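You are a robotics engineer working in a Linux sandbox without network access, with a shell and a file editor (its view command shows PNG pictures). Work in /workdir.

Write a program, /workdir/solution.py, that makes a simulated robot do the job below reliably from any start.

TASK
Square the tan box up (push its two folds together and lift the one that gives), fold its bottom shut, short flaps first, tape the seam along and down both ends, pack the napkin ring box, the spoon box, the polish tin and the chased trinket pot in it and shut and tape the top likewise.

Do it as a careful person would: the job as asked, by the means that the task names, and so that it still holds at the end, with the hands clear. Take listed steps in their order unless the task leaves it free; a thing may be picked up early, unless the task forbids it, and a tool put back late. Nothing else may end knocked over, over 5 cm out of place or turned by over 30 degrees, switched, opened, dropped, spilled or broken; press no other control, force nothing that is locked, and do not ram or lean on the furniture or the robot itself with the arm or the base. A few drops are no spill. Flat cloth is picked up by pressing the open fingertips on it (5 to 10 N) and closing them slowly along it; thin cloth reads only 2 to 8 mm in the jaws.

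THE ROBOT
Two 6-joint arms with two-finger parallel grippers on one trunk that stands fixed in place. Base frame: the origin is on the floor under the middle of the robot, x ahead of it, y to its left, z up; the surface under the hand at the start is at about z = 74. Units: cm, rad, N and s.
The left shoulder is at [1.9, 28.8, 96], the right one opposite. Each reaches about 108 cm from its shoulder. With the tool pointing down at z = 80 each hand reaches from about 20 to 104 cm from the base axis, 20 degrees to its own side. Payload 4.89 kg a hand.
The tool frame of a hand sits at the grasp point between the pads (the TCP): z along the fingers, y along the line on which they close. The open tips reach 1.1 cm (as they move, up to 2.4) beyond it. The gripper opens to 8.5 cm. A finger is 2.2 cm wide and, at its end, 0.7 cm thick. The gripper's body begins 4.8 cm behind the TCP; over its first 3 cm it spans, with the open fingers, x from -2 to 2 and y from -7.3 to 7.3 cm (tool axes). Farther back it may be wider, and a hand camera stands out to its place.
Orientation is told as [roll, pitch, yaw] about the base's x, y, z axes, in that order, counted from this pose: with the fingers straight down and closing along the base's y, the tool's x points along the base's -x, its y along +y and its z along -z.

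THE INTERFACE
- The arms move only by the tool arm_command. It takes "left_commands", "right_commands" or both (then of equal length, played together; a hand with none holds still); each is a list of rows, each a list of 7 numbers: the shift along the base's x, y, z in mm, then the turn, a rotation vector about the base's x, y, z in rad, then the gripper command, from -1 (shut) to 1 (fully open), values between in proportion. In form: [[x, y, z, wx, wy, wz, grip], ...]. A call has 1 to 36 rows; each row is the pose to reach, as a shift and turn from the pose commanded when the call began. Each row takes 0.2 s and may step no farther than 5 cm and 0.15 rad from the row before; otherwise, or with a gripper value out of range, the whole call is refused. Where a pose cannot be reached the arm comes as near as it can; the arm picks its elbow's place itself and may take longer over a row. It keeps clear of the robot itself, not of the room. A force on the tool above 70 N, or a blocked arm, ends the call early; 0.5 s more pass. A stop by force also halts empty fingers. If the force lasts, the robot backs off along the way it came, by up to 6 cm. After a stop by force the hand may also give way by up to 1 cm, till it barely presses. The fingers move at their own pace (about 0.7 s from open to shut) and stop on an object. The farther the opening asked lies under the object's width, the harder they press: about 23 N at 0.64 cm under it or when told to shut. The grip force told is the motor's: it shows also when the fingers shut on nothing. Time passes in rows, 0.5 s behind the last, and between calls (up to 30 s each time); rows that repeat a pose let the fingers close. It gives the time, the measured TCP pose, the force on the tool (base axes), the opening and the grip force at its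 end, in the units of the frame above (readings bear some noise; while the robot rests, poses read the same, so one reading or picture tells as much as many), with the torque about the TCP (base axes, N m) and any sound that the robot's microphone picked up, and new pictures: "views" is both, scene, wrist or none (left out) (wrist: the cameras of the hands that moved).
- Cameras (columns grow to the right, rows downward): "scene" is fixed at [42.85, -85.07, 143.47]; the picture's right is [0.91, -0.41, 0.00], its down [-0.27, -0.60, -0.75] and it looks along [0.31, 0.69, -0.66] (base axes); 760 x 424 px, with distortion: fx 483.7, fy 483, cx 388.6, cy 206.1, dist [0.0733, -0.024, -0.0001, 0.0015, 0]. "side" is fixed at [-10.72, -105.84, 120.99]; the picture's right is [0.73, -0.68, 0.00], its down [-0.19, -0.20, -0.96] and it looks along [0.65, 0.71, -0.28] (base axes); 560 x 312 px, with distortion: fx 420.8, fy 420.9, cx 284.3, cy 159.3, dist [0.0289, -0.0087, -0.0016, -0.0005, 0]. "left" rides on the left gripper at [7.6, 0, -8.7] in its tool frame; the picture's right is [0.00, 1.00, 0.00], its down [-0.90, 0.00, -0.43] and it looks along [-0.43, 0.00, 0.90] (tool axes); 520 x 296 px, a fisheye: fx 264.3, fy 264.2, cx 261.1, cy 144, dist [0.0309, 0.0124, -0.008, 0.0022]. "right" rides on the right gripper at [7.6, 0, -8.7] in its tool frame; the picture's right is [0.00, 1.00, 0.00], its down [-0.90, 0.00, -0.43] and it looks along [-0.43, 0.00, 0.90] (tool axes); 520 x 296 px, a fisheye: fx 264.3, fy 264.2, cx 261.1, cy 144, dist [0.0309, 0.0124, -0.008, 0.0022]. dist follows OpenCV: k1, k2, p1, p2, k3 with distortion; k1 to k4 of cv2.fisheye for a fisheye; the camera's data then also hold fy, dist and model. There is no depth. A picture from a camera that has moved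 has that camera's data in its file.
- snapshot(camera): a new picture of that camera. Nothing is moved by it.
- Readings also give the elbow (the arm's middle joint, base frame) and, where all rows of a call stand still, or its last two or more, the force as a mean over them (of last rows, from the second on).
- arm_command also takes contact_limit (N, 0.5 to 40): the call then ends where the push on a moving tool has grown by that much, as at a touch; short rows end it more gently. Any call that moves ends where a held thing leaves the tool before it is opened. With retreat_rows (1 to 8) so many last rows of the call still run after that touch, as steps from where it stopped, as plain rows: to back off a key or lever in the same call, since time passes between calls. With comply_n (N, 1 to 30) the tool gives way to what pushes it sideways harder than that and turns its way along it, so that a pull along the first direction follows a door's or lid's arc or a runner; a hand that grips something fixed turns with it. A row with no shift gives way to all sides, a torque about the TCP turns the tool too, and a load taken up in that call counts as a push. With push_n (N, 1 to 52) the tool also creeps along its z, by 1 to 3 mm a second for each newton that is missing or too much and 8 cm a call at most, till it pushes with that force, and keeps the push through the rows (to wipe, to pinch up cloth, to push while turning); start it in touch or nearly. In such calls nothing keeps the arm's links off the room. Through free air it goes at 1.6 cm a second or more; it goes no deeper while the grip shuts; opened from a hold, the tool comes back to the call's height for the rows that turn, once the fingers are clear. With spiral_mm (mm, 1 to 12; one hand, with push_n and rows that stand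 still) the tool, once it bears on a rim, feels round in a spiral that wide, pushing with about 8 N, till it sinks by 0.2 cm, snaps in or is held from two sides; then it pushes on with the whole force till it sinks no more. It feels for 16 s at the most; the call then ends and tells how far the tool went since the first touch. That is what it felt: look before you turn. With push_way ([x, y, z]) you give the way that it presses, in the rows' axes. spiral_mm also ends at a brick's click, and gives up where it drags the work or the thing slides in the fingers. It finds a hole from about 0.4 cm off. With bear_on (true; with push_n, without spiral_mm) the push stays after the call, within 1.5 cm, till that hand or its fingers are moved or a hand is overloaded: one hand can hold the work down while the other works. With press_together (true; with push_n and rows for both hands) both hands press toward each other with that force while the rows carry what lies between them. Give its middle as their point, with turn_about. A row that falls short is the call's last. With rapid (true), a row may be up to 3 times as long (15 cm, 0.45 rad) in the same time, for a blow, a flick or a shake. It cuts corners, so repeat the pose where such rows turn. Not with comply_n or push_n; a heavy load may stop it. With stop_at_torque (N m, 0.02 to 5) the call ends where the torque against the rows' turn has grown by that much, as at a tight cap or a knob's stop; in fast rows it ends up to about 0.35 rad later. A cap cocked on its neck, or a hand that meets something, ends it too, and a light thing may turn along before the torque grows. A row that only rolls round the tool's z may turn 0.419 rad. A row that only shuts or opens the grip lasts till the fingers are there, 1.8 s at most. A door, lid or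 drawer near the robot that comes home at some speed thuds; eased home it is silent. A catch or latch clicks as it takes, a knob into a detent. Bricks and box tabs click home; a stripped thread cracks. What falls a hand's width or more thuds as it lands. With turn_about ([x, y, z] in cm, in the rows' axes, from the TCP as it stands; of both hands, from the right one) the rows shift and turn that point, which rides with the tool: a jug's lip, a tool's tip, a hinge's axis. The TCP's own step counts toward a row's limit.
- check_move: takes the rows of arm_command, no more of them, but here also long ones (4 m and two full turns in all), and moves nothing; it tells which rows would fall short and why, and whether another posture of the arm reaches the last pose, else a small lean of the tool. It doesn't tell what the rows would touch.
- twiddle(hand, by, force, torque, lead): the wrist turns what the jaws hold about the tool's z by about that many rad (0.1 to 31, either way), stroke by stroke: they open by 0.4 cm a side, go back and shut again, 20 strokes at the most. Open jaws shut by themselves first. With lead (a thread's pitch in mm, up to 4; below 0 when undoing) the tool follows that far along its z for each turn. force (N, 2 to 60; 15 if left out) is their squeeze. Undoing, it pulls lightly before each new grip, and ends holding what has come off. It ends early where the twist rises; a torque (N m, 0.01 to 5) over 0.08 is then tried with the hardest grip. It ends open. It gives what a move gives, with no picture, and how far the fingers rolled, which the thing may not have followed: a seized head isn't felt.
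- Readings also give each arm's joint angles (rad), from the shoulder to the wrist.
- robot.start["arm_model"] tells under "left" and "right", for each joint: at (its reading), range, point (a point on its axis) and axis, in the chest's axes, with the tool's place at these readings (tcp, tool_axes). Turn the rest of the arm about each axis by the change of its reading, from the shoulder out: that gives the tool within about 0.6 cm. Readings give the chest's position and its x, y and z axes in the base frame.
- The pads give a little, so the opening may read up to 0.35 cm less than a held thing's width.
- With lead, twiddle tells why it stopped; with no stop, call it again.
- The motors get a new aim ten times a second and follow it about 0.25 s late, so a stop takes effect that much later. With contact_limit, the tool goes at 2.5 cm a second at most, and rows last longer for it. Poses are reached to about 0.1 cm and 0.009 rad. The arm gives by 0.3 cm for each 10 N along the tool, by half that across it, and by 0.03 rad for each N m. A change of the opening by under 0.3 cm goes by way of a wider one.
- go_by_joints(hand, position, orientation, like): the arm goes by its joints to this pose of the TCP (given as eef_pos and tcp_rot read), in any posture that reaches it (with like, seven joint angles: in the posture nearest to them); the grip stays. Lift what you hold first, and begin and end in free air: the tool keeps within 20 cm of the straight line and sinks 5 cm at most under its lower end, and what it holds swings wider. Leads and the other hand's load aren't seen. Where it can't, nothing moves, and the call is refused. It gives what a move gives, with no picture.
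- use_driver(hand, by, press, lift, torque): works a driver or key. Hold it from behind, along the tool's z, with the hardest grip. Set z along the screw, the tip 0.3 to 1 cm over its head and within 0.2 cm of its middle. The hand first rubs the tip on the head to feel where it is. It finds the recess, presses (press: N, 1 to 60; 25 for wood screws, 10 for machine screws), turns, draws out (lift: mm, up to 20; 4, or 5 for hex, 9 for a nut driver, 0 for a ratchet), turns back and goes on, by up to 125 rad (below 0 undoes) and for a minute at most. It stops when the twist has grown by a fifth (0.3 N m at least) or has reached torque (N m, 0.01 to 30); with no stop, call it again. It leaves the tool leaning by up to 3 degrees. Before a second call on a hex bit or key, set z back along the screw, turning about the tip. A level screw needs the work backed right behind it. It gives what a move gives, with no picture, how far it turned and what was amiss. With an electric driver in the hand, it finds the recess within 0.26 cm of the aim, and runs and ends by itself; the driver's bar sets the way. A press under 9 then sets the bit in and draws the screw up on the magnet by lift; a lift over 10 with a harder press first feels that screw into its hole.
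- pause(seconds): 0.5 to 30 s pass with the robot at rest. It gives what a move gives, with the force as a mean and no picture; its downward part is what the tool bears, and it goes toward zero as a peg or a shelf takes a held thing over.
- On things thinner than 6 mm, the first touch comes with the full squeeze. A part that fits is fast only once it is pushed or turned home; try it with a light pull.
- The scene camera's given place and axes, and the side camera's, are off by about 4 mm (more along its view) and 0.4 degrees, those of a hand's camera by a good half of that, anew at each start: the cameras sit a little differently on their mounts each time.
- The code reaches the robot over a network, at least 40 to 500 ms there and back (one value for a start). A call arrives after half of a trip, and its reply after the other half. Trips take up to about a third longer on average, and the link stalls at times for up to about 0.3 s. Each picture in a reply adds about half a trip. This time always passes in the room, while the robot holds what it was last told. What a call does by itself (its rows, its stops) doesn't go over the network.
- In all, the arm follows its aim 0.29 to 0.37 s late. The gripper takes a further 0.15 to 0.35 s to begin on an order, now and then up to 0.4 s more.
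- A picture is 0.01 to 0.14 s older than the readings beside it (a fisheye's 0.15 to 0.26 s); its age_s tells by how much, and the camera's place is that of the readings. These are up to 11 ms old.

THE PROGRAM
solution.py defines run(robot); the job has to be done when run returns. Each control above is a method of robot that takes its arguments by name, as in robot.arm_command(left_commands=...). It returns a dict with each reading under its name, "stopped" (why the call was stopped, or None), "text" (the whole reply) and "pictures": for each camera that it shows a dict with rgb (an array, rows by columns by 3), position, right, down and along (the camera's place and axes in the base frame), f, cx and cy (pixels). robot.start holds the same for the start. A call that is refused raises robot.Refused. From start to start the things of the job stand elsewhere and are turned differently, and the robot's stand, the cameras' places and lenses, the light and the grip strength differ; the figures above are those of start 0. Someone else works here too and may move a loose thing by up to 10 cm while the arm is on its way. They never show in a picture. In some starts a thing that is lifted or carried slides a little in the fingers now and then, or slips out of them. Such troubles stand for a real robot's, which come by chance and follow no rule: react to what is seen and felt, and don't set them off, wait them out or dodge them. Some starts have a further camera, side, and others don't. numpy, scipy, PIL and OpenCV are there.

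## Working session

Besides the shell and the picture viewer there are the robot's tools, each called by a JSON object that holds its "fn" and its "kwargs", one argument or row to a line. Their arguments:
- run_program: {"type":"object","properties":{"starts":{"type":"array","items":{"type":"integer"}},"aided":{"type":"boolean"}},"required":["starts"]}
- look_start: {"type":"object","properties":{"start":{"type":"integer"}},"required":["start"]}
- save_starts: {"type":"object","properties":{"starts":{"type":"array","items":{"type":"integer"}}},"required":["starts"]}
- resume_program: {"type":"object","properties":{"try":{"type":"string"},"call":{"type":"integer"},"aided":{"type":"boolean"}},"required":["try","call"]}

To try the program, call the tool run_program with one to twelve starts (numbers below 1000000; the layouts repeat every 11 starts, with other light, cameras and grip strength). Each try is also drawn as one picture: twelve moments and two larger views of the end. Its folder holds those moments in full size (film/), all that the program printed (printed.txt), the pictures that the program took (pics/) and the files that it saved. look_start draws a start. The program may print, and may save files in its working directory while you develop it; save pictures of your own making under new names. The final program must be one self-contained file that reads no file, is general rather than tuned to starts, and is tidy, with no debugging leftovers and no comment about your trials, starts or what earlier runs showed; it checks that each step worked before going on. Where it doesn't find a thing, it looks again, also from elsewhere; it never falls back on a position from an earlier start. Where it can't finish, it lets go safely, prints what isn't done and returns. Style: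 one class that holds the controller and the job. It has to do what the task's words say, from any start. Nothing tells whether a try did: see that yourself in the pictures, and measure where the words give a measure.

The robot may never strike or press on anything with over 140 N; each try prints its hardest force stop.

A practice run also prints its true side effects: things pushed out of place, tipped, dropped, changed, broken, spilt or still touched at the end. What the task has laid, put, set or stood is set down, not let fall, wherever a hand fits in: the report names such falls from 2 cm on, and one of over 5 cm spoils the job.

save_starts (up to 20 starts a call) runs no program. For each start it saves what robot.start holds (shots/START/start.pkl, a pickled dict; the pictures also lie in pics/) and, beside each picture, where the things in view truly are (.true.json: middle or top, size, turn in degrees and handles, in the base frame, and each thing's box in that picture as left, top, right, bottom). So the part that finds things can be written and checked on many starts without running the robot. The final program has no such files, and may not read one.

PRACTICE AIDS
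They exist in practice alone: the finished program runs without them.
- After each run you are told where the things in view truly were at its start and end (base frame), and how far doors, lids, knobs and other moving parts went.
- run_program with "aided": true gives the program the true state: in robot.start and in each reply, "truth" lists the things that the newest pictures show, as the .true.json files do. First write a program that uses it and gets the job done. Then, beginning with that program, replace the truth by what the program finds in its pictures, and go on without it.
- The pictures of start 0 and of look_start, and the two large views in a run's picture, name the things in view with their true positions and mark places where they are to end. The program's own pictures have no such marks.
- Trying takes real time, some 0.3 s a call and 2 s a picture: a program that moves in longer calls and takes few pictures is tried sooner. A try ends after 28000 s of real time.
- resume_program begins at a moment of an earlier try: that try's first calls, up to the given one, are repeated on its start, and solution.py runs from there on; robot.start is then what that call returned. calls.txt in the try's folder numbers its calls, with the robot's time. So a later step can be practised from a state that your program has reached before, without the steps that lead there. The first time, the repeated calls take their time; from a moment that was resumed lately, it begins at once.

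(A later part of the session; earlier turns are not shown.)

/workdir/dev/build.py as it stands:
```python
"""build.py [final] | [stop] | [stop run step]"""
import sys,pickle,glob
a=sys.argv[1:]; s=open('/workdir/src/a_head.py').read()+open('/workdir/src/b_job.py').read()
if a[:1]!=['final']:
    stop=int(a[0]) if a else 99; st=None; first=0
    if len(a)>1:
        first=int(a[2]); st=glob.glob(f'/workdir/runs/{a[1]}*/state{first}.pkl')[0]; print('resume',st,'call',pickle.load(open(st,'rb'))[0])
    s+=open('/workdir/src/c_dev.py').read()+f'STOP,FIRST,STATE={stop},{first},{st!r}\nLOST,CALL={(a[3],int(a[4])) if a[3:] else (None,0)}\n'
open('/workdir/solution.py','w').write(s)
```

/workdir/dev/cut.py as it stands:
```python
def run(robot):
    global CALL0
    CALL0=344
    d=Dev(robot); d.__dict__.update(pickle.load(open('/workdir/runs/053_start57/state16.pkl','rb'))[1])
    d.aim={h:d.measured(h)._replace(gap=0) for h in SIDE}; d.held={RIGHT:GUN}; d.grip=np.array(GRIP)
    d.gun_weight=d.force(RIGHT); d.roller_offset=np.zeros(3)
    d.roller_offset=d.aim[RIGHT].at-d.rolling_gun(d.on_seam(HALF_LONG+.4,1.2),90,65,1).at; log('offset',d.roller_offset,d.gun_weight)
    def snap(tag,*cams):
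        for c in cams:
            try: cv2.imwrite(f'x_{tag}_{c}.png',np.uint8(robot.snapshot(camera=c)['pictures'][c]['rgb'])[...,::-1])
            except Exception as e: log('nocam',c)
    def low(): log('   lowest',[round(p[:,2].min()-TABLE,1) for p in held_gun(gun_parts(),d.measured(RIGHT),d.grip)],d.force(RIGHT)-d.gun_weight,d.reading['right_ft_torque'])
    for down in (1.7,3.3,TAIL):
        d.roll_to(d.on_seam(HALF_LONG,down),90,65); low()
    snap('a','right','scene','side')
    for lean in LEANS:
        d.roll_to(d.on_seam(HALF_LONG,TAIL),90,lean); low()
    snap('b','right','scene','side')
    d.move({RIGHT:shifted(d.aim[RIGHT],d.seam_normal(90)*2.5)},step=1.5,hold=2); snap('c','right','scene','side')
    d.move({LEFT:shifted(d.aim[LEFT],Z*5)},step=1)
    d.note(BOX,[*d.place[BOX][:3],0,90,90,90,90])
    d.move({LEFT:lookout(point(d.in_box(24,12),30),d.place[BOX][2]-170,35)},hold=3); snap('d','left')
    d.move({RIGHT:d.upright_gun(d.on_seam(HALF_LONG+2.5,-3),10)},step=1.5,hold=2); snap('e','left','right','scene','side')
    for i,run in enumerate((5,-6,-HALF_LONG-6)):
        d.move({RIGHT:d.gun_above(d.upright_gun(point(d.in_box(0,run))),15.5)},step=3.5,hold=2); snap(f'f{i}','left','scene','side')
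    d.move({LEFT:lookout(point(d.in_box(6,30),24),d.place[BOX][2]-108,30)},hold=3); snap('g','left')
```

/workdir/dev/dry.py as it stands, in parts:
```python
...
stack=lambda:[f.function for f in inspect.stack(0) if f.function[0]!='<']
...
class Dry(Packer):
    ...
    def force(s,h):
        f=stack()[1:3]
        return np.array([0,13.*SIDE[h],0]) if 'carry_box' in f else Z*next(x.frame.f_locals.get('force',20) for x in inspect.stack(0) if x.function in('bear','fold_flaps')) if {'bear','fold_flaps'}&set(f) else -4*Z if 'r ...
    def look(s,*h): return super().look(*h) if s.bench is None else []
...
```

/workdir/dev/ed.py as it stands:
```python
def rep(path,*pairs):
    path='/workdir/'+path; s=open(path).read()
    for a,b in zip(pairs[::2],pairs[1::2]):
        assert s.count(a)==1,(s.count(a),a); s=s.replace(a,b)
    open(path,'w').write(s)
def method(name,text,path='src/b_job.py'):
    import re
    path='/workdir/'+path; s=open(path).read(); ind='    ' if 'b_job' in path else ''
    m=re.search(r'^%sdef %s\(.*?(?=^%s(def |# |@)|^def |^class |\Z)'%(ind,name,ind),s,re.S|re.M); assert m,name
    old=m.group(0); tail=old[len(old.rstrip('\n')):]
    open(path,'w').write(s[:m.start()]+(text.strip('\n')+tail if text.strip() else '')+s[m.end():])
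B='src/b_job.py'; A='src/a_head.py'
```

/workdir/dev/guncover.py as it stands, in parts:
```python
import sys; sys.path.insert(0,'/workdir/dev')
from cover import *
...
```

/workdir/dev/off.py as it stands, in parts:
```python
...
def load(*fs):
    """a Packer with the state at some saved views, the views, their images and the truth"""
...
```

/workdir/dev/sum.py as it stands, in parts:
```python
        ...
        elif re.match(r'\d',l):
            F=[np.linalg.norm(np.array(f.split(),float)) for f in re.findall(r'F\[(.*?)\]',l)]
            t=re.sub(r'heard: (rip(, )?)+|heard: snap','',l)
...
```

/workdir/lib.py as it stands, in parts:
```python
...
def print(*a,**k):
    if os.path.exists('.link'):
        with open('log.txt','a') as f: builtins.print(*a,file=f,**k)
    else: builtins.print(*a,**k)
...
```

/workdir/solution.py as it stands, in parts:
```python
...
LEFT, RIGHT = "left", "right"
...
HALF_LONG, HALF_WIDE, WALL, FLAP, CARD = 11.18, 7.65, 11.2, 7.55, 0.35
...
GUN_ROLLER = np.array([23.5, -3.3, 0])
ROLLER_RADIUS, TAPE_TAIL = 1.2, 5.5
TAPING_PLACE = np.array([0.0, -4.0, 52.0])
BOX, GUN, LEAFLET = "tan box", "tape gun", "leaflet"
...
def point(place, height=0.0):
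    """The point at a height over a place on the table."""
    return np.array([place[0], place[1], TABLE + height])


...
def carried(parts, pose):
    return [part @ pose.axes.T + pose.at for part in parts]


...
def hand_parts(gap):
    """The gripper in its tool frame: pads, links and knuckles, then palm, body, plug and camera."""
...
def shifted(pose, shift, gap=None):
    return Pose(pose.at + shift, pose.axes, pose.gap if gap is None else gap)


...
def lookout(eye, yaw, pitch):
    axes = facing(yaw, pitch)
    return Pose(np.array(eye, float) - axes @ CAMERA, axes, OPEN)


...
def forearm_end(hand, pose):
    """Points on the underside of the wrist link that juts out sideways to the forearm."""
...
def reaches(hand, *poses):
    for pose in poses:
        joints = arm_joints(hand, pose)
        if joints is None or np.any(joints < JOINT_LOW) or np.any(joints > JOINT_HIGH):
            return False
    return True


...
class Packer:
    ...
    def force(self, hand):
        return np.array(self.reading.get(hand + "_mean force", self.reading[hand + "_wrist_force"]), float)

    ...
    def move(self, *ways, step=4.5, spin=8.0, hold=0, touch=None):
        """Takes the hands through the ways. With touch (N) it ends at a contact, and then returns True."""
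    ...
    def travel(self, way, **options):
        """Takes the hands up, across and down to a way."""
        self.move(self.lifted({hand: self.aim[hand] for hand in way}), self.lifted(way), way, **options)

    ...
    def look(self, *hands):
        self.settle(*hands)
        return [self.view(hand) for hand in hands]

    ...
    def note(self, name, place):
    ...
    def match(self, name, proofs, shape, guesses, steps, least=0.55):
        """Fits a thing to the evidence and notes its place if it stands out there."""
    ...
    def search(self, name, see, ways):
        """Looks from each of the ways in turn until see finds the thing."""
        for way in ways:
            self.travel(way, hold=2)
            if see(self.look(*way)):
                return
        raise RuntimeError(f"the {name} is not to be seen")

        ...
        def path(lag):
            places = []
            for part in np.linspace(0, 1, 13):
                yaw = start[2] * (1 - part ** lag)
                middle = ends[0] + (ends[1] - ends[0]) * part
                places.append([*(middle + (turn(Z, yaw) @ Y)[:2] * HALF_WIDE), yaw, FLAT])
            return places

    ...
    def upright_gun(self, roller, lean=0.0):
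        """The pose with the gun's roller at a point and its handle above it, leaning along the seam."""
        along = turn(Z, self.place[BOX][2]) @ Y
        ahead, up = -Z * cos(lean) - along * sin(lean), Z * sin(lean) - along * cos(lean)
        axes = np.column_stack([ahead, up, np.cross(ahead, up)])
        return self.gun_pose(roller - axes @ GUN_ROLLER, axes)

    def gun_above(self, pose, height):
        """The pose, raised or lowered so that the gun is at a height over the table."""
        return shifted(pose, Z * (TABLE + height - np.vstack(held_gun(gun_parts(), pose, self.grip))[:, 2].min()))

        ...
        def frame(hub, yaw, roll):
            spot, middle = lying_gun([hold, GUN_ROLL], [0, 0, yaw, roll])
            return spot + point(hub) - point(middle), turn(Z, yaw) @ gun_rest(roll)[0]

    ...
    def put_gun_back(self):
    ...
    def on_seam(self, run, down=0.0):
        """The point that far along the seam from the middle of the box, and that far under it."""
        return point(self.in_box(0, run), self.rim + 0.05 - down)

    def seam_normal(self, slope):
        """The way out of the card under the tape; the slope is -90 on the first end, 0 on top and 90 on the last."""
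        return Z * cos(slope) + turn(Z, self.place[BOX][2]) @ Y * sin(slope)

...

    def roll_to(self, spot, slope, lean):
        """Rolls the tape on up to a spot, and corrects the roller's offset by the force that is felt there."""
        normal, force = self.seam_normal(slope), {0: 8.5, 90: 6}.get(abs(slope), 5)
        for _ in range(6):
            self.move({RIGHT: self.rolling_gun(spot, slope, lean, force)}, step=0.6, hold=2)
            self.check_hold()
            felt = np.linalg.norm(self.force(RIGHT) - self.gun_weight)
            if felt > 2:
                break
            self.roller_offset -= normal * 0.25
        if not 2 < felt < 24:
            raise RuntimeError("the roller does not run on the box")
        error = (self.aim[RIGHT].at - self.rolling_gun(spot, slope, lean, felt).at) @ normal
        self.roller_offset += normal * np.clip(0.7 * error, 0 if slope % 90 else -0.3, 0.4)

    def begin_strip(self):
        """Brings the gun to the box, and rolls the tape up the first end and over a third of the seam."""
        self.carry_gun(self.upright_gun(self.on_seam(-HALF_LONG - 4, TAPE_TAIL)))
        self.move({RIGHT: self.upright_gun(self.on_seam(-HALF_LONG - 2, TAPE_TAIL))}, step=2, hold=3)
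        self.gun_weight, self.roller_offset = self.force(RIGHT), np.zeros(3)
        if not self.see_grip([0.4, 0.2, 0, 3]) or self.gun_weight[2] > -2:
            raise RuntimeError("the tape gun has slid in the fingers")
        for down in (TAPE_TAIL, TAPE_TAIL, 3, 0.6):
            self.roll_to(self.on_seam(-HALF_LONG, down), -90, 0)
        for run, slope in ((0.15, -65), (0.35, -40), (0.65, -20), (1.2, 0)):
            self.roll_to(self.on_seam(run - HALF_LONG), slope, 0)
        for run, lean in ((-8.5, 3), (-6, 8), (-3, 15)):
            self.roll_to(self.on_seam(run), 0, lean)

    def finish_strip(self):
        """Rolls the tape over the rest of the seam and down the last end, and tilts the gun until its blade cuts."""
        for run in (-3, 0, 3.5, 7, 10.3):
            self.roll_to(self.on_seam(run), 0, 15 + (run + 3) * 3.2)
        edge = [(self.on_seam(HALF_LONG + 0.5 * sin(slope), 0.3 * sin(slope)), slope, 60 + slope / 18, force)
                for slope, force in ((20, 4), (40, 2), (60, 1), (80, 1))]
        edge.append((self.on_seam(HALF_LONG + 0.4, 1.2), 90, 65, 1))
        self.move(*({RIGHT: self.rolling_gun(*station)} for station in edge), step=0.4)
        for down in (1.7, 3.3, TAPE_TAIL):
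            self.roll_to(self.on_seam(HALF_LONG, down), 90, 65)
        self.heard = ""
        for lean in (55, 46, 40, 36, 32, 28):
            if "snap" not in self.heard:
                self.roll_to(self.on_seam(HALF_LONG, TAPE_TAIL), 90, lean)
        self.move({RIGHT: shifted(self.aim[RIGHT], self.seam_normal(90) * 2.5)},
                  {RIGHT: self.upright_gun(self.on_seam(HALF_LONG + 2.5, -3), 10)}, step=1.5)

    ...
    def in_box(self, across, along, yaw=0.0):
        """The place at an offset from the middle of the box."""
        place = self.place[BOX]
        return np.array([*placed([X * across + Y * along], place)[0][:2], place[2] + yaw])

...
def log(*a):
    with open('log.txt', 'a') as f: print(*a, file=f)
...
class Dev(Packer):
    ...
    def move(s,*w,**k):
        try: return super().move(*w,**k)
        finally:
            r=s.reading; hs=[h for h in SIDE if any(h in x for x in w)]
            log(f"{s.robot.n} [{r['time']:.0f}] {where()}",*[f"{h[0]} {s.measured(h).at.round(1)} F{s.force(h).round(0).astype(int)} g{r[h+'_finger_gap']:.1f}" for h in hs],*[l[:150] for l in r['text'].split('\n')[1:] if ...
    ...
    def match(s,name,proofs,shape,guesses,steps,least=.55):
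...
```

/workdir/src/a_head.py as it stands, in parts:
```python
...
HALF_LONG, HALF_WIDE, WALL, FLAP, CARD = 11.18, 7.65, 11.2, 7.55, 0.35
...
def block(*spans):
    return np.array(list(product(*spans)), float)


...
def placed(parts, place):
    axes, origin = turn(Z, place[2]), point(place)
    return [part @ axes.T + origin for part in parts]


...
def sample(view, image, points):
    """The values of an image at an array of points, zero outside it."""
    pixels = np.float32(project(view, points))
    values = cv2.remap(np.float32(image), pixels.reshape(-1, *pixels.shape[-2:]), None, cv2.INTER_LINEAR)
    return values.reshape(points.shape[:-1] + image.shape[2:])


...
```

{"fn": "resume_program", "kwargs": {
  "try": "053_start57",
  "call": 344,
  "aided": true
}}

```text
start 57: the program ran to its end; ended at 854 s after 36 calls; force stops 0; side effects: order gun is still touched; picture: runs/054_start57/film.png
truly, at the start (base frame, cm): tan box middle [76.2, -15.9, 74.2], turned -63.0 degrees; napkin ring box middle [97.4, 17.2, 76.2], turned -14.0 degrees; tan box inside top [71.8, -18.2, 81.8], turned -63.0 degrees; spoon box middle [77.5, 10.2, 75.3], turned 76.0 degrees; polish tin middle [80.0, 22.8, 75.5], turned -150.0 degrees; chased trinket pot middle [64.7, 12.9, 75.9], turned 100.0 degrees; tan box back bottom flap middle [74.8, -33.5, 75.1], turned to 0.0 degrees (shut 90.0, open 0.0); tan box right bottom flap middle [76.8, -36.5, 74.4], turned to -0.0 degrees (shut 90.0, open 0.0); tan box front bottom flap middle [67.9, -20.2, 74.2], turned to 0.0 degrees (shut 90.0, open 0.0); tan box left bottom flap middle [66.6, -16.9, 74.8], turned to 0.0 degrees (shut 90.0, open 0.0); tan box back wall middle [83.1, -29.2, 75.1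], turned to 178.0 degrees (shut 90.0, open 0.0); tan box left wall middle [74.6, -12.8, 74.8], turned to 2.0 degrees (shut 90.0, open 0.0); blue tape gun middle [83.6, -48.0, 76.9], turned 3.0 degrees; tan box back top flap middle [91.5, -24.9, 75.1], turned to 0.0 degrees (shut 90.0, open 0.0); tan box right top flap middle [92.7, -28.2, 74.4], turned to -0.0 degrees (shut 90.0, open 0.0); tan box front top flap middle [84.6, -11.6, 74.2], turned to 0.0 degrees (shut 90.0, open 0.0)
truly, at the end (base frame, cm): tan box middle [77.6, -5.7, 79.7], turned -37.0 degrees; blue tape gun middle [90.2, -25.7, 104.2], turned -147.0 degrees; tan box left top flap middle [66.8, -7.2, 84.9], turned to 90.0 degrees (shut 90.0, open 0.0); tan box left wall middle [63.9, -4.8, 79.7], turned to 92.2 degrees (shut 90.0, open 0.0); tan box front top flap middle [75.3, -8.7, 85.3], turned to 90.3 degrees (shut 90.0, open 0.0); tan box back top flap middle [70.2, -14.5, 85.3], turned to 90.2 degrees (shut 90.0, open 0.0); tan box back wall middle [67.8, -17.5, 79.7], turned to 87.8 degrees (shut 90.0, open 0.0); tan box back bottom flap middle [70.2, -14.5, 74.2], turned to 90.0 degrees (shut 90.0, open 0.0); tan box right top flap middle [78.7, -15.9, 84.9], turned to 90.0 degrees (shut 90.0, open 0.0); tan box right wall middle [81.6, -18.4, 79.7], turned to 92.2 degrees (shut 90.0, open 0.0); tan box right bottom flap middle [78.7, -15.9, 74.5], turned to 89.7 degrees (shut 90.0, open 0.0); leaflet middle [108.0, -14.2, 87.3], turned -82.0 degrees
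truly, parts that move: tan box back bottom flap turns from 90 (shut) to 0 (open) degrees: 0 at the start, 0 to 90.4 on the way, 90 at the end; tan box right bottom flap turns from 90 (shut) to 0 (open) degrees: -0 at the start, -0 to 167.5 on the way, 89.7 at the end; tan box front bottom flap turns from 90 (shut) to 0 (open) degrees: 0 at the start, -0.1 to 90.6 on the way, 90 at the end; tan box left bottom flap turns from 90 (shut) to 0 (open) degrees: 0 at the start, 0 to 149.5 on the way, 89.7 at the end; tan box back wall turns from 90 (shut) to 0 (open) degrees: 178 at the start, 45 to 178 on the way, 87.8 at the end; tan box left wall turns from 90 (shut) to 0 (open) degrees: 2 at the start, 2 to 135 on the way, 92.2 at the end; tan box back top flap turns from 90 (shut) to 0 (open) degrees: 0 at the start, -0.4 to 90.3 on the way, 90.2 at the end; tan box right top flap turns from 90 (shut) to 0 (open) degrees: -0 at the start, -0 to 146.5 on the way, 90 at the end
```

```bash
cd /workdir/runs/054_start57 && cut -c1-170 log.txt; python3 - <<'EOF'
import cv2,numpy as np
fs=['x_a_right','x_b_right','x_c_right','x_e_right','x_d_left','x_e_left','x_f0_left','x_f1_left','x_g_left']
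I=[cv2.imread(f+'.png') for f in fs]
cv2.imwrite('/tmp/t.png',np.vstack([np.hstack(I[i:i+3]) for i in (0,3,6)]))
EOF
```

```text
offset [-0.33  0.19 -0.15] [-0.3 -0.3 -4.1]
345 [828] roll_to r [50.2  5.6 95.2] F[-3  3 -4] g2.2 heard: rip
   lowest [np.float64(19.1), np.float64(14.6), np.float64(10.4), np.float64(8.4)] [-2.37  2.85  0.22] [0.4, 0.52, 0.02]
346 [829] roll_to r [50.2  5.5 93.6] F[-4  3 -4] g2.2 heard: rip
   lowest [np.float64(17.5), np.float64(13.0), np.float64(8.8), np.float64(6.8)] [-3.3   3.43  0.51] [0.45, 0.57, -0.06]
347 [831] roll_to r [50.2  5.5 91.5] F[-4  3 -4] g2.2 heard: rip
   lowest [np.float64(15.3), np.float64(10.9), np.float64(6.7), np.float64(4.7)] [-3.22  3.23  0.46] [0.46, 0.56, -0.01]
348 [834] roll_to r [52.2  4.  94.1] F[-4  3 -5] g2.2
   lowest [np.float64(17.5), np.float64(11.8), np.float64(7.2), np.float64(4.4)] [-3.62  3.3  -0.74] [0.67, 0.82, 0.06]
349 [836]  r [50.3  5.4 94.1] F[ 0  0 -4] g2.2
350 [838]  l [76.8 -5.2 91.7] F[1 0 0] g0.0
351 [840]  l [ 73.    4.8 100. ] F[0 1 0] g8.5
352 [844]  r [ 61.8  -3.7 108.1] F[ 0  0 -4] g2.2
353 [846]  r [ 71.3 -10.9 110. ] F[ 1  0 -4] g2.2 heard: snap
354 [848]  r [ 80.  -17.8 110. ] F[ 0  0 -4] g2.2
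355 [851]  r [ 88.8 -24.8 109.8] F[ 1  0 -4] g2.2
356 [854]  l [59.2  2.4 93. ] F[0 0 0] g8.5
```

View /tmp/t.png

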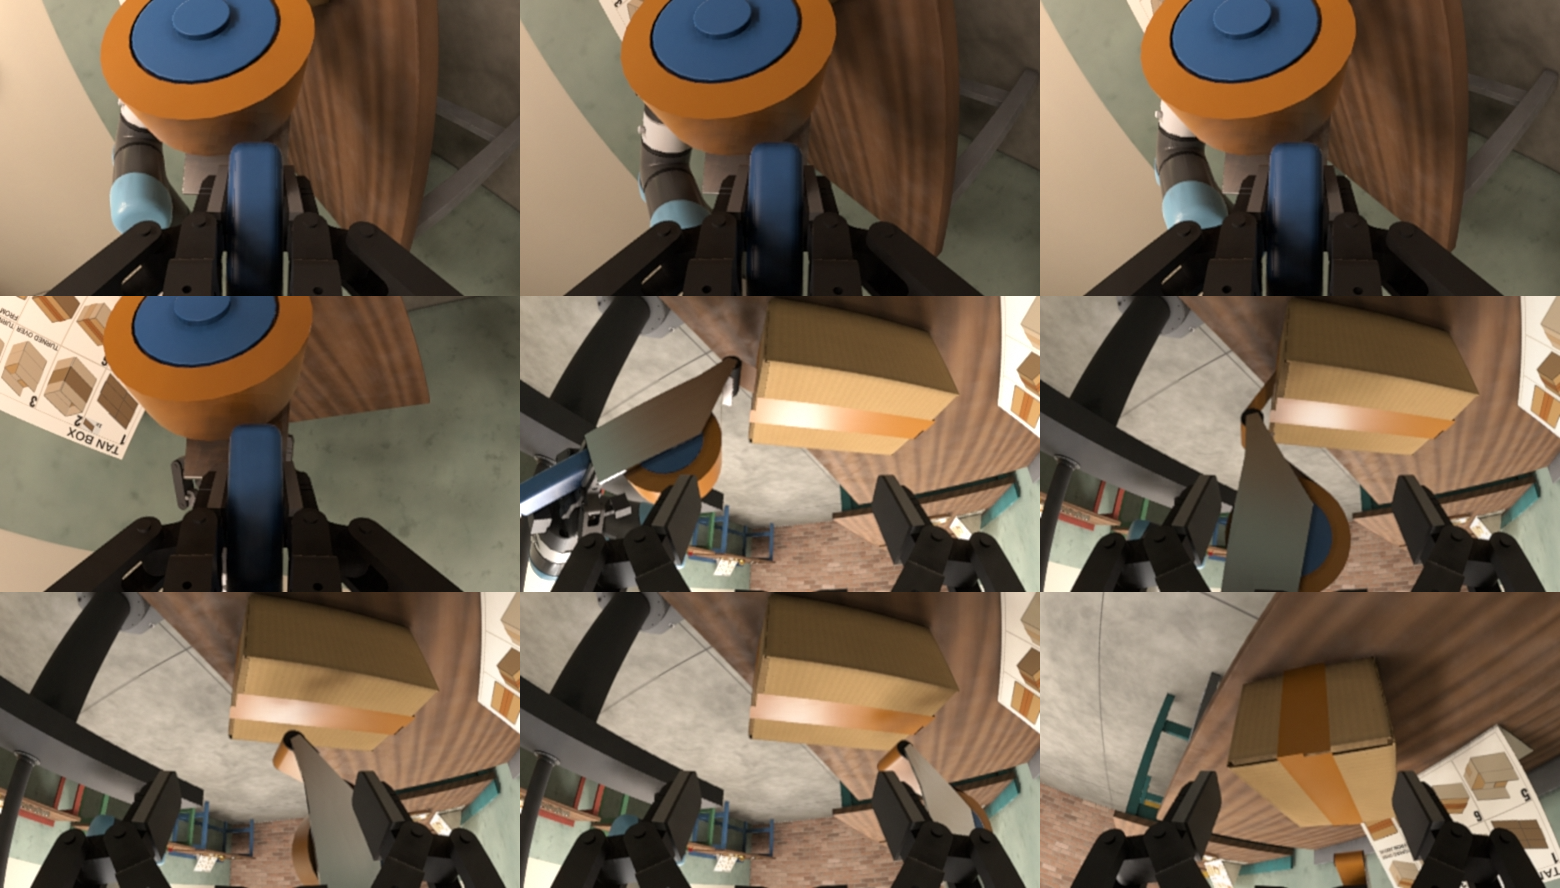

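```bash
cd /workdir && python3 - <<'EOF'
s=open('dev/cut.py').read()
s=s[:s.index("    for down in")]+'''    for down in DOWNS: d.roll_to(d.on_seam(HALF_LONG,down),90,65); log('  down',down)
    for lean in LEANS: d.roll_to(d.on_seam(HALF_LONG,DOWNS[-1]),90,lean); log('  lean',lean,d.force(RIGHT)-d.gun_weight,d.reading['right_ft_torque'])
    d.move({RIGHT:shifted(d.aim[RIGHT],d.seam_normal(90)*2.5)},{RIGHT:d.upright_gun(d.on_seam(HALF_LONG+2.5,-3),10)},step=1.5)
    d.move({LEFT:shifted(d.aim[LEFT],Z*5)},step=1)
    d.move({LEFT:lookout(point(d.in_box(24,12),30),d.place[BOX][2]-170,35)},hold=3); snap('e','left')
    d.move({RIGHT:d.gun_above(d.upright_gun(point(d.in_box(0,-17))),15.5)},step=3.5,hold=2)
    d.move({LEFT:lookout(point(d.in_box(6,30),24),d.place[BOX][2]-108,30)},hold=3); snap('g','left')
'''
open('dev/cut2.py','w').write(s)
EOF
python3 dev/build.py && cat dev/cut2.py >> solution.py && echo 'GRIP=[4.07,-0.23,0.18,46.2]; DOWNS=[1.7,3.3,4.5,5,5.5,6,6.5,7,7.5]; LEANS=[55,46,40,36]' >> solution.py
```

```text
(no output)
```

{"fn": "resume_program", "kwargs": {
  "try": "053_start57",
  "call": 344,
  "aided": true
}}

```text
start 57: the program ran to its end; ended at 859 s after 20 calls; force stops 0; side effects: order gun is still touched; picture: runs/055_start57/film.png
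truly, at the start (base frame, cm): tan box middle [76.2, -15.9, 74.2], turned -63.0 degrees; napkin ring box middle [97.4, 17.2, 76.2], turned -14.0 degrees; tan box inside top [71.8, -18.2, 81.8], turned -63.0 degrees; spoon box middle [77.5, 10.2, 75.3], turned 76.0 degrees; polish tin middle [80.0, 22.8, 75.5], turned -150.0 degrees; chased trinket pot middle [64.7, 12.9, 75.9], turned 100.0 degrees; tan box back bottom flap middle [74.8, -33.5, 75.1], turned to 0.0 degrees (shut 90.0, open 0.0); tan box right bottom flap middle [76.8, -36.5, 74.4], turned to -0.0 degrees (shut 90.0, open 0.0); tan box front bottom flap middle [67.9, -20.2, 74.2], turned to 0.0 degrees (shut 90.0, open 0.0); tan box left bottom flap middle [66.6, -16.9, 74.8], turned to 0.0 degrees (shut 90.0, open 0.0); tan box back wall middle [83.1, -29.2, 75.1], turned to 178.0 degrees (shut 90.0, open 0.0); tan box left wall middle [74.6, -12.8, 74.8], turned to 2.0 degrees (shut 90.0, open 0.0); blue tape gun middle [83.6, -48.0, 76.9], turned 3.0 degrees; tan box back top flap middle [91.5, -24.9, 75.1], turned to 0.0 degrees (shut 90.0, open 0.0); tan box right top flap middle [92.7, -28.2, 74.4], turned to -0.0 degrees (shut 90.0, open 0.0); tan box front top flap middle [84.6, -11.6, 74.2], turned to 0.0 degrees (shut 90.0, open 0.0)
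truly, at the end (base frame, cm): tan box middle [77.8, -5.8, 79.7], turned -37.0 degrees; blue tape gun middle [90.0, -25.4, 105.4], turned -156.0 degrees; tan box left top flap middle [66.9, -7.4, 84.9], turned to 90.0 degrees (shut 90.0, open 0.0); tan box left wall middle [64.0, -5.0, 79.7], turned to 92.1 degrees (shut 90.0, open 0.0); tan box front top flap middle [75.5, -8.8, 85.3], turned to 90.3 degrees (shut 90.0, open 0.0); tan box back top flap middle [70.4, -14.6, 85.3], turned to 90.1 degrees (shut 90.0, open 0.0); tan box back wall middle [68.1, -17.7, 79.7], turned to 87.9 degrees (shut 90.0, open 0.0); tan box right top flap middle [78.9, -16.0, 84.9], turned to 90.0 degrees (shut 90.0, open 0.0); tan box right wall middle [81.8, -18.5, 79.7], turned to 92.1 degrees (shut 90.0, open 0.0); tan box right bottom flap middle [78.9, -16.0, 74.5], turned to 89.7 degrees (shut 90.0, open 0.0); leaflet middle [108.0, -14.2, 87.3], turned -82.0 degrees
truly, parts that move: tan box back bottom flap turns from 90 (shut) to 0 (open) degrees: 0 at the start, 0 to 0 on the way, 0 at the end; tan box right bottom flap turns from 90 (shut) to 0 (open) degrees: -0 at the start, -0 to 89.7 on the way, 89.7 at the end; tan box front bottom flap turns from 90 (shut) to 0 (open) degrees: 0 at the start, 0 to 90.1 on the way, 90 at the end; tan box left bottom flap turns from 90 (shut) to 0 (open) degrees: 0 at the start, 0 to 0 on the way, 0 at the end; tan box back wall turns from 90 (shut) to 0 (open) degrees: 178 at the start, 87.8 to 178 on the way, 87.9 at the end; tan box left wall turns from 90 (shut) to 0 (open) degrees: 2 at the start, 2 to 92.2 on the way, 92.1 at the end; tan box back top flap turns from 90 (shut) to 0 (open) degrees: 0 at the start, 0 to 90.3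 on the way, 90.1 at the end; tan box right top flap turns from 90 (shut) to 0 (open) degrees: -0 at the start, -0 to 90 on the way, 90 at the end
```

```bash
cd /workdir && cut -c1-150 runs/055_start57/log.txt
```

```text
offset [-0.33  0.19 -0.15] [-0.3 -0.3 -4.1]
345 [828] roll_to r [50.2  5.6 95.2] F[-3  3 -4] g2.2 heard: rip
  down 1.7
346 [829] roll_to r [50.2  5.6 93.6] F[-4  3 -4] g2.2 heard: rip
  down 3.3
347 [831] roll_to r [50.2  5.5 92.4] F[-4  3 -4] g2.2 heard: rip
  down 4.5
348 [832] roll_to r [50.2  5.5 91.9] F[-4  3 -4] g2.2
  down 5
349 [833] roll_to r [50.3  5.5 91.6] F[-4  4 -4] g2.2
  down 5.5
350 [834] roll_to r [50.3  5.5 90.9] F[-4  3 -4] g2.2 heard: snap, rip
  down 6
351 [836] roll_to r [50.3  5.5 90.4] F[-5  4 -4] g2.2
  down 6.5
352 [837] roll_to r [50.4  5.5 89.9] F[-5  3 -4] g2.2
  down 7
353 [838] roll_to r [50.4  5.5 89.4] F[-4  4 -4] g2.2 heard: rip
  down 7.5
354 [840] roll_to r [52.2  3.9 92. ] F[-4  4 -4] g2.2
  lean 55 [-3.65  3.98 -0.01] [0.72, 0.85, 0.03]
355 [843] roll_to r [54.1  2.4 94. ] F[-7  6 -2] g2.3
  lean 46 [-6.66  6.51  2.51] [0.57, 0.65, 0.09]
356 [845] roll_to r [55.1  1.6 95.4] F[-11   8   2] g2.3
  lean 40 [-10.68   8.5    5.92] [0.63, 0.86, 0.12]
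357 [846] roll_to r [55.6  1.1 96.2] F[-12  10   4] g2.3
  lean 36 [-11.85  10.09   8.36] [0.75, 0.93, 0.08]
358 [849]  r [ 61.7  -3.6 108. ] F[ 0  0 -4] g2.2 heard: snap
359 [851]  l [77.  -5.2 91.8] F[0 0 0] g0.0
360 [853]  l [ 72.9   5.  100.6] F[0 0 0] g8.5
361 [856]  r [ 88.6 -24.5 110.4] F[ 1  0 -4] g2.2
362 [859]  l [59.   2.5 93.3] F[0 0 0] g8.5
```

```bash
cd /workdir && python3 - <<'EOF'
s=open('dev/cut.py').read()
s=s[:s.index("    for down in")]+'''    for down in DOWNS: d.roll_to(d.on_seam(HALF_LONG,down),90,65); log('  down',down)
    d.heard=''
    for lean in LEANS:
        if 'snap' not in d.heard: d.roll_to(d.on_seam(HALF_LONG,DOWNS[-1]),90,lean); log('  lean',lean,d.force(RIGHT)-d.gun_weight,d.reading['right_ft_torque'])
    d.move({RIGHT:shifted(d.aim[RIGHT],d.seam_normal(90)*2.5)},{RIGHT:d.upright_gun(d.on_seam(HALF_LONG+2.5,-3),10)},step=1.5)
    d.move({LEFT:shifted(d.aim[LEFT],Z*5)},step=1); d.note(BOX,[*d.place[BOX][:3],0,90,90,90,90])
    d.put_gun_back()
    d.travel({LEFT:lookout(point(d.in_box(2,28),22),d.place[BOX][2]-96,28)},hold=3); d.look(LEFT)
    d.travel({LEFT:lookout((78,-13,97),0,50)},hold=3); d.look(LEFT)
'''
open('dev/cut2.py','w').write(s)
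EOF
python3 dev/build.py && cat dev/cut2.py >> solution.py && echo 'GRIP=[4.07,-0.23,0.18,46.2]; DOWNS=[1.7,3.3,4.7]; LEANS=[55,46,40,36]' >> solution.py; sed -i 's/lookout((78,-13,97),0,50)/lookout((80,-13,103),0,80)/' solution.py; cat > dev/t1.py <<'EOF'
from off import *
for e,p in (((80,-13,103),80),((80,-13,103),70),((80,-13,103),60)):
    q=lookout(e,0,p); print(q.at,reaches(LEFT,q),np.vstack(carried(hand_parts(8.5),q))[:,2].min(),forearm_end(LEFT,q)[:,2].min())
EOF
python3 dev/t1.py
```

```text
[ 89.89 -13.   108.97] True 100.58436693947063 97.39009671248742
[ 90.77 -13.   107.17] True 100.64213166711612 100.25763669019264
[ 91.33 -13.   105.23] True 100.77153903091735 103.048810630675
```

```bash
cd /workdir && sed -i 's/lookout((80,-13,103),0,80)/lookout((81,-16,98),8,38)/' solution.py && grep -c "81,-16,98" solution.py
```

```text
1
```

{"fn": "resume_program", "kwargs": {
  "try": "053_start57",
  "call": 344,
  "aided": true
}}

```text
start 57: the program crashed; ended at 870 s after 18 calls; force stops 0; side effects: none; picture: runs/056_start57/film.png
truly, at the start (base frame, cm): tan box middle [76.2, -15.9, 74.2], turned -63.0 degrees; napkin ring box middle [97.4, 17.2, 76.2], turned -14.0 degrees; tan box inside top [71.8, -18.2, 81.8], turned -63.0 degrees; spoon box middle [77.5, 10.2, 75.3], turned 76.0 degrees; polish tin middle [80.0, 22.8, 75.5], turned -150.0 degrees; chased trinket pot middle [64.7, 12.9, 75.9], turned 100.0 degrees; tan box back bottom flap middle [74.8, -33.5, 75.1], turned to 0.0 degrees (shut 90.0, open 0.0); tan box right bottom flap middle [76.8, -36.5, 74.4], turned to -0.0 degrees (shut 90.0, open 0.0); tan box front bottom flap middle [67.9, -20.2, 74.2], turned to 0.0 degrees (shut 90.0, open 0.0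); tan box left bottom flap middle [66.6, -16.9, 74.8], turned to 0.0 degrees (shut 90.0, open 0.0); tan box back wall middle [83.1, -29.2, 75.1], turned to 178.0 degrees (shut 90.0, open 0.0); tan box left wall middle [74.6, -12.8, 74.8], turned to 2.0 degrees (shut 90.0, open 0.0); blue tape gun middle [83.6, -48.0, 76.9], turned 3.0 degrees; tan box back top flap middle [91.5, -24.9, 75.1], turned to 0.0 degrees (shut 90.0, open 0.0); tan box right top flap middle [92.7, -28.2, 74.4], turned to -0.0 degrees (shut 90.0, open 0.0); tan box front top flap middle [84.6, -11.6, 74.2], turned to 0.0 degrees (shut 90.0, open 0.0)
truly, at the end (base frame, cm): tan box middle [77.7, -5.7, 79.7], turned -37.0 degrees; blue tape gun middle [82.6, -48.8, 76.9], turned 2.0 degrees; tan box right top flap middle [78.7, -16.0, 84.9], turned to 90.0 degrees (shut 90.0, open 0.0); tan box front top flap middle [75.3, -8.7, 85.3], turned to 90.3 degrees (shut 90.0, open 0.0); tan box right wall middle [81.6, -18.4, 79.7], turned to 92.2 degrees (shut 90.0, open 0.0); leaflet middle [108.0, -14.2, 87.3], turned -82.0 degrees; tan box back top flap middle [70.2, -14.5, 85.3], turned to 90.2 degrees (shut 90.0, open 0.0); tan box left top flap middle [66.8, -7.2, 84.9], turned to 90.0 degrees (shut 90.0, open 0.0); tan box back wall middle [67.9, -17.5, 79.7], turned to 87.8 degrees (shut 90.0, open 0.0); tan box left wall middle [63.9, -4.8, 79.7], turned to 92.2 degrees (shut 90.0, open 0.0)
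truly, parts that move: tan box back bottom flap turns from 90 (shut) to 0 (open) degrees: 0 at the start, 0 to 0 on the way, 0 at the end; tan box right bottom flap turns from 90 (shut) to 0 (open) degrees: -0 at the start, -0 to -0 on the way, -0 at the end; tan box front bottom flap turns from 90 (shut) to 0 (open) degrees: 0 at the start, 0 to 90.1 on the way, 90 at the end; tan box left bottom flap turns from 90 (shut) to 0 (open) degrees: 0 at the start, 0 to 0 on the way, 0 at the end; tan box back wall turns from 90 (shut) to 0 (open) degrees: 178 at the start, 87.8 to 178 on the way, 87.8 at the end; tan box left wall turns from 90 (shut) to 0 (open) degrees: 2 at the start, 2 to 92.2 on the way, 92.2 at the end; tan box back top flap turns from 90 (shut) to 0 (open) degrees: 0 at the start, 0 to 90.3 on the way, 90.2 at the end; tan box right top flap turns from 90 (shut) to 0 (open) degrees: -0 at the start, -0 to 90 on the way, 90 at the end
Traceback (most recent call last):
  File "solution.py", line 1674, in run
    d.travel({LEFT:lookout((81,-16,98),8,38)},hold=3); d.look(LEFT)
    ~~~~~~~~^^^^^^^^^^^^^^^^^^^^^^^^^^^^^^^^^^^^^^^^^
  File "solution.py", line 568, in travel
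    self.move(self.lifted({hand: self.aim[hand] for hand in way}), self.lifted(way), way, **options)
    ~~~~~~~~~^^^^^^^^^^^^^^^^^^^^^^^^^^^^^^^^^^^^^^^^^^^^^^^^^^^^^^^^^^^^^^^^^^^^^^^^^^^^^^^^^^^^^^^
  File "solution.py", line 1603, in move
    try: return super().move(*w,**k)
                ~~~~~~~~~~~~^^^^^^^^
  File "solution.py", line 542, in move
    raise RuntimeError("a pose is out of reach")
RuntimeError: a pose is out of reach
```

```bash
cd /workdir/runs/056_start57 && cut -c1-130 log.txt | head -22; python3 - <<'EOF'
import cv2,numpy as np,glob,pickle
I=[cv2.resize(np.uint8(pickle.load(open(f,'rb'))['r']['pictures']['left']['rgb'])[::-1,::-1,::-1],None,fx=1.7,fy=1.7,interpolation=cv2.INTER_CUBIC) for f in sorted(glob.glob('v*.pkl'))]
cv2.imwrite('/tmp/t.png',np.hstack(I))
EOF
```

```text
offset [-0.33  0.19 -0.15] [-0.3 -0.3 -4.1]
345 [828] roll_to r [50.2  5.6 95.2] F[-3  3 -4] g2.2 heard: rip
  down 1.7
346 [829] roll_to r [50.2  5.6 93.6] F[-4  3 -4] g2.2 heard: rip
  down 3.3
347 [831] roll_to r [50.2  5.5 92.2] F[-4  3 -4] g2.2 heard: rip
  down 4.7
348 [833] roll_to r [52.1  4.  94.9] F[-4  3 -4] g2.2
  lean 55 [-3.68  3.28 -0.01] [0.59, 0.83, -0.06]
349 [835] roll_to r [54.1  2.5 96.9] F[-4  3 -4] g2.2
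  lean 46 [-3.22  3.72 -0.39] [0.73, 0.82, 0.0]
350 [837] roll_to r [55.4  1.4 98.1] F[-7  6 -1] g2.2 heard: snap
  lean 40 [-6.52  6.13  3.25] [0.81, 0.89, 0.15]
351 [840]  r [ 61.7  -3.5 108.1] F[ 0  0 -4] g2.2
352 [842]  l [77.  -5.2 91.7] F[ 0 -1  0] g0.0
353 [846] put_gun_back r [ 88.7 -24.6 110.4] F[ 1  0 -4] g2.2
355 [856] put_gun_back/carry_gun r [ 77.7 -50.7  82. ] F[ 0  0 -4] g2.2
356 [857] put_gun_back r [ 77.7 -50.6  78.9] F[ 0  0 -4] g2.2
357 [859] put_gun_back r [ 77.7 -50.7  77.3] F[-1  1 -4] g2.2
358 [861] put_gun_back/let_go_of_gun r [ 77.7 -50.7  77.2] F[0 0 0] g5.2
359 [863] put_gun_back/let_go_of_gun r [ 77.8 -50.5  87.4] F[0 0 0] g5.2
360 [867] travel l [59.8 -0.3 91.1] F[0 0 0] g8.5
```

View /tmp/t.png

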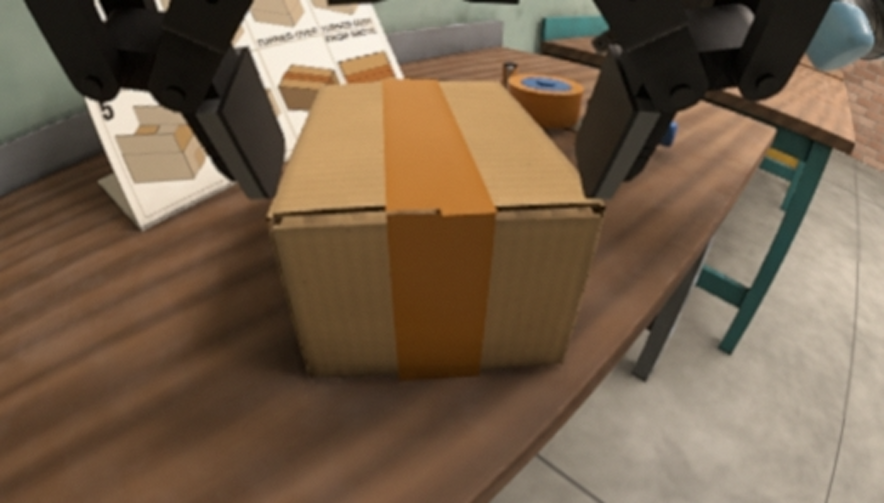

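```bash
cd /workdir && cat > dev/tails.py <<'EOF'
from off import *
import re
for d in sorted(glob.glob('/workdir/runs/'+sys.argv[1]+'*')):
    ns=[int(l.split()[0]) for l in open(d+'/log.txt') if 'check_tape' in l]; out=[]
    for n in ns:
        j,V,I,T=load(f'{d[14:]}/v{n+1:03d}',f'{d[14:]}/v{n+2:03d}')
        for v,side in zip(V,(1,-1)):
            z=np.arange(0.5,11,.1); o=sample(v,v.colours['orange'],placed([block([0],[side*(HALF_LONG+CARD/2)],j.rim+CARD/2-z)],j.place[BOX])[0])
            out.append(z[np.argmax(o<.5)] if (o<.5).any() else 11)
    print(d[-2:],np.round(out,1))
EOF
python3 dev/tails.py 053; python3 - <<'EOF'
import cv2,numpy as np,glob,pickle
best=[]
for f in glob.glob('/workdir/runs/053_start6[013]/v*.pkl'):
    d=pickle.load(open(f,'rb')); p=list(d['r']['pictures'].values())[0]; im=np.uint8(p['rgb'])
    if 'leaflet' in d['place']:
        c=np.r_[d['place']['leaflet'][:2]-(5,0),87]-p['position']; best.append((c@p['along']/np.linalg.norm(c)-np.linalg.norm(c)/150,f,im))
best.sort(key=lambda b:-b[0]); print([b[:2] for b in best[:2]])
cv2.imwrite('/tmp/t.png',np.hstack([cv2.resize(b[2][...,::-1],None,fx=1.6,fy=1.6,interpolation=cv2.INTER_CUBIC) for b in best[:2]]))
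EOF
```

```text
56 [ 6.4  6.7 11.  11. ]
57 [ 7.6  1.7 11.   0.5]
58 [ 0.5  6.7 11.  11. ]
59 [ 6.3  0.5 11.  11. ]
60 [ 6.6  6.6 11.  11. ]
61 [ 6.7  6.6 11.  11. ]
62 [ 6.7  6.2 11.  11. ]
63 [ 6.7  6.6 11.  11. ]
64 [ 6.6  6.  11.  11. ]
65 [ 6.3  6.8 11.  11. ]
66 [ 6.9  7.1 11.  11. ]
[(np.float64(0.6351933375208385), '/workdir/runs/053_start60/v332_right.pkl'), (np.float64(0.6203082659675032), '/workdir/runs/053_start60/v146_right.pkl')]
```

```bash
cd /workdir && ls pics | head -20; ls runs/053_start60/film | tail -4; python3 - <<'EOF'
import cv2,glob
for f in sorted(glob.glob('/workdir/runs/053_start60/film/*'))[-3:]+glob.glob('/workdir/start0/pics/*.png'): 
    im=cv2.imread(f); print(f,None if im is None else im.shape)
EOF
```

```text
08_613s.png
09_716s.png
10_843s.png
11_982s.png
/workdir/runs/053_start60/film/09_716s.png (400, 640, 3)
/workdir/runs/053_start60/film/10_843s.png (400, 640, 3)
/workdir/runs/053_start60/film/11_982s.png (400, 640, 3)
/workdir/start0/pics/000_scene.png (424, 760, 3)
/workdir/start0/pics/000_left.png (296, 520, 3)
/workdir/start0/pics/000_right.png (296, 520, 3)
/workdir/start0/pics/000_side.png (312, 560, 3)
```

View /tmp/t.png

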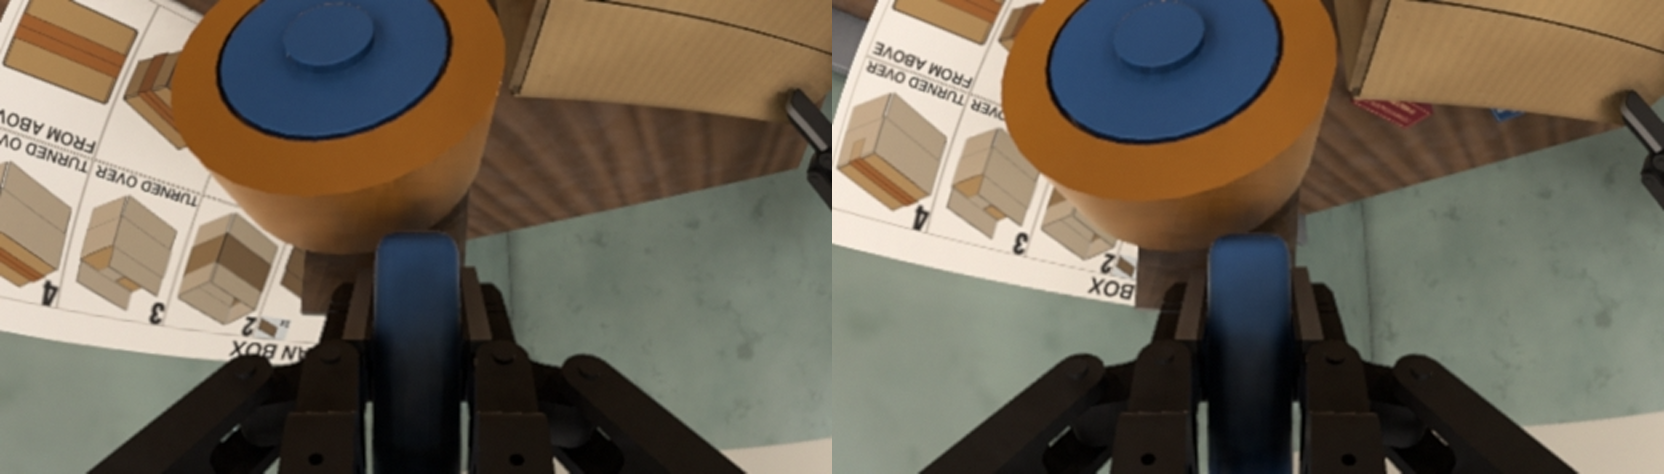

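```bash
cd /workdir && python3 - <<'EOF'
import glob,re,numpy as np,collections
C=collections.Counter(); P=[]
for d in sorted(glob.glob('runs/05[1-3]_*')):
    L=open(d+'/log.txt').read().split('\n')
    for i,l in enumerate(L):
        if re.search(r'roll .*heard: snap( stops|$)',l):
            k=i
            while '/roll' in L[k]: k-=1
            C[i-k-3]+=1
            f=lambda l:round(float(np.linalg.norm(np.array(re.search(r'F\[(.*?)\]',l)[1].split(),float)+(0,0,4))),1)
            P.append((f(L[i-1]),f(l)))
print(C,np.max(P,0),np.mean(P,0))
import sys; sys.path.insert(0,'/workdir/dev')
from ed import *
rep(A,'ROLLER_RADIUS, TAPE_TAIL = 1.2, 5.5','ROLLER_RADIUS = 1.2\nFIRST_TAIL, LAST_TAIL = 5.5, 5.15')
rep(B,'-HALF_LONG - 4, TAPE_TAIL','-HALF_LONG - 4, FIRST_TAIL','-HALF_LONG - 2, TAPE_TAIL','-HALF_LONG - 2, FIRST_TAIL','(TAPE_TAIL, TAPE_TAIL, 3','(FIRST_TAIL, FIRST_TAIL, 3','3.3, TAPE_TAIL','3.3, LAST_TAIL',
'''            if "snap" not in self.heard:
                self.roll_to(self.on_seam(HALF_LONG, TAPE_TAIL), 90, lean)
''','''            self.roll_to(self.on_seam(HALF_LONG, LAST_TAIL), 90, lean)
            if self.heard.rfind("snap") > self.heard.rfind("rip") or self.roller_force() > 14:
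                break
''',
'felt = np.linalg.norm(self.force(RIGHT) - self.gun_weight)','felt = self.roller_force()',
'''    def roll_to(self, spot''','''    def roller_force(self):
        return np.linalg.norm(self.force(RIGHT) - self.gun_weight)

    def roll_to(self, spot''')
rep('dev/dry.py',"inspect.stack(0)[1].frame.f_locals)","inspect.stack(0)[2].frame.f_locals)")
EOF
python3 dev/dry.py 5 | tail -2; python3 dev/build.py; grep -c TAPE_TAIL solution.py
cat > dev/snaps.py <<'EOF'
import glob,re,sys
for d in sorted(glob.glob('/workdir/runs/'+sys.argv[1]+'*')):
    out=[]
    for l in open(d+'/log.txt'):
        if l.startswith('=== step') and 'tape the' in l: out.append('| '+('B' if 'bottom' in l else 'T'))
        if 'snap' in l:
            m=re.match(r'(\d+) \S+ (\S+) r \[(.*?)\] F(\[.*?\]).*heard: ([a-z, ]*)',l)
            out.append(f"{m[1]}:{m[2].split('/')[-1][:4]} z{m[3].split()[2]} {''.join(w[0] for w in m[5].replace('stops so far','').split())}")
    print(d.split('start')[-1],*out)
EOF
```

```text
Counter({3: 32, 4: 11, 2: 3, 7: 2, 6: 1, 5: 1}) [ 7.2 11.8] [5.852 8.998]
The box is packed, and taped at the bottom and the top.
  time 865
0
```

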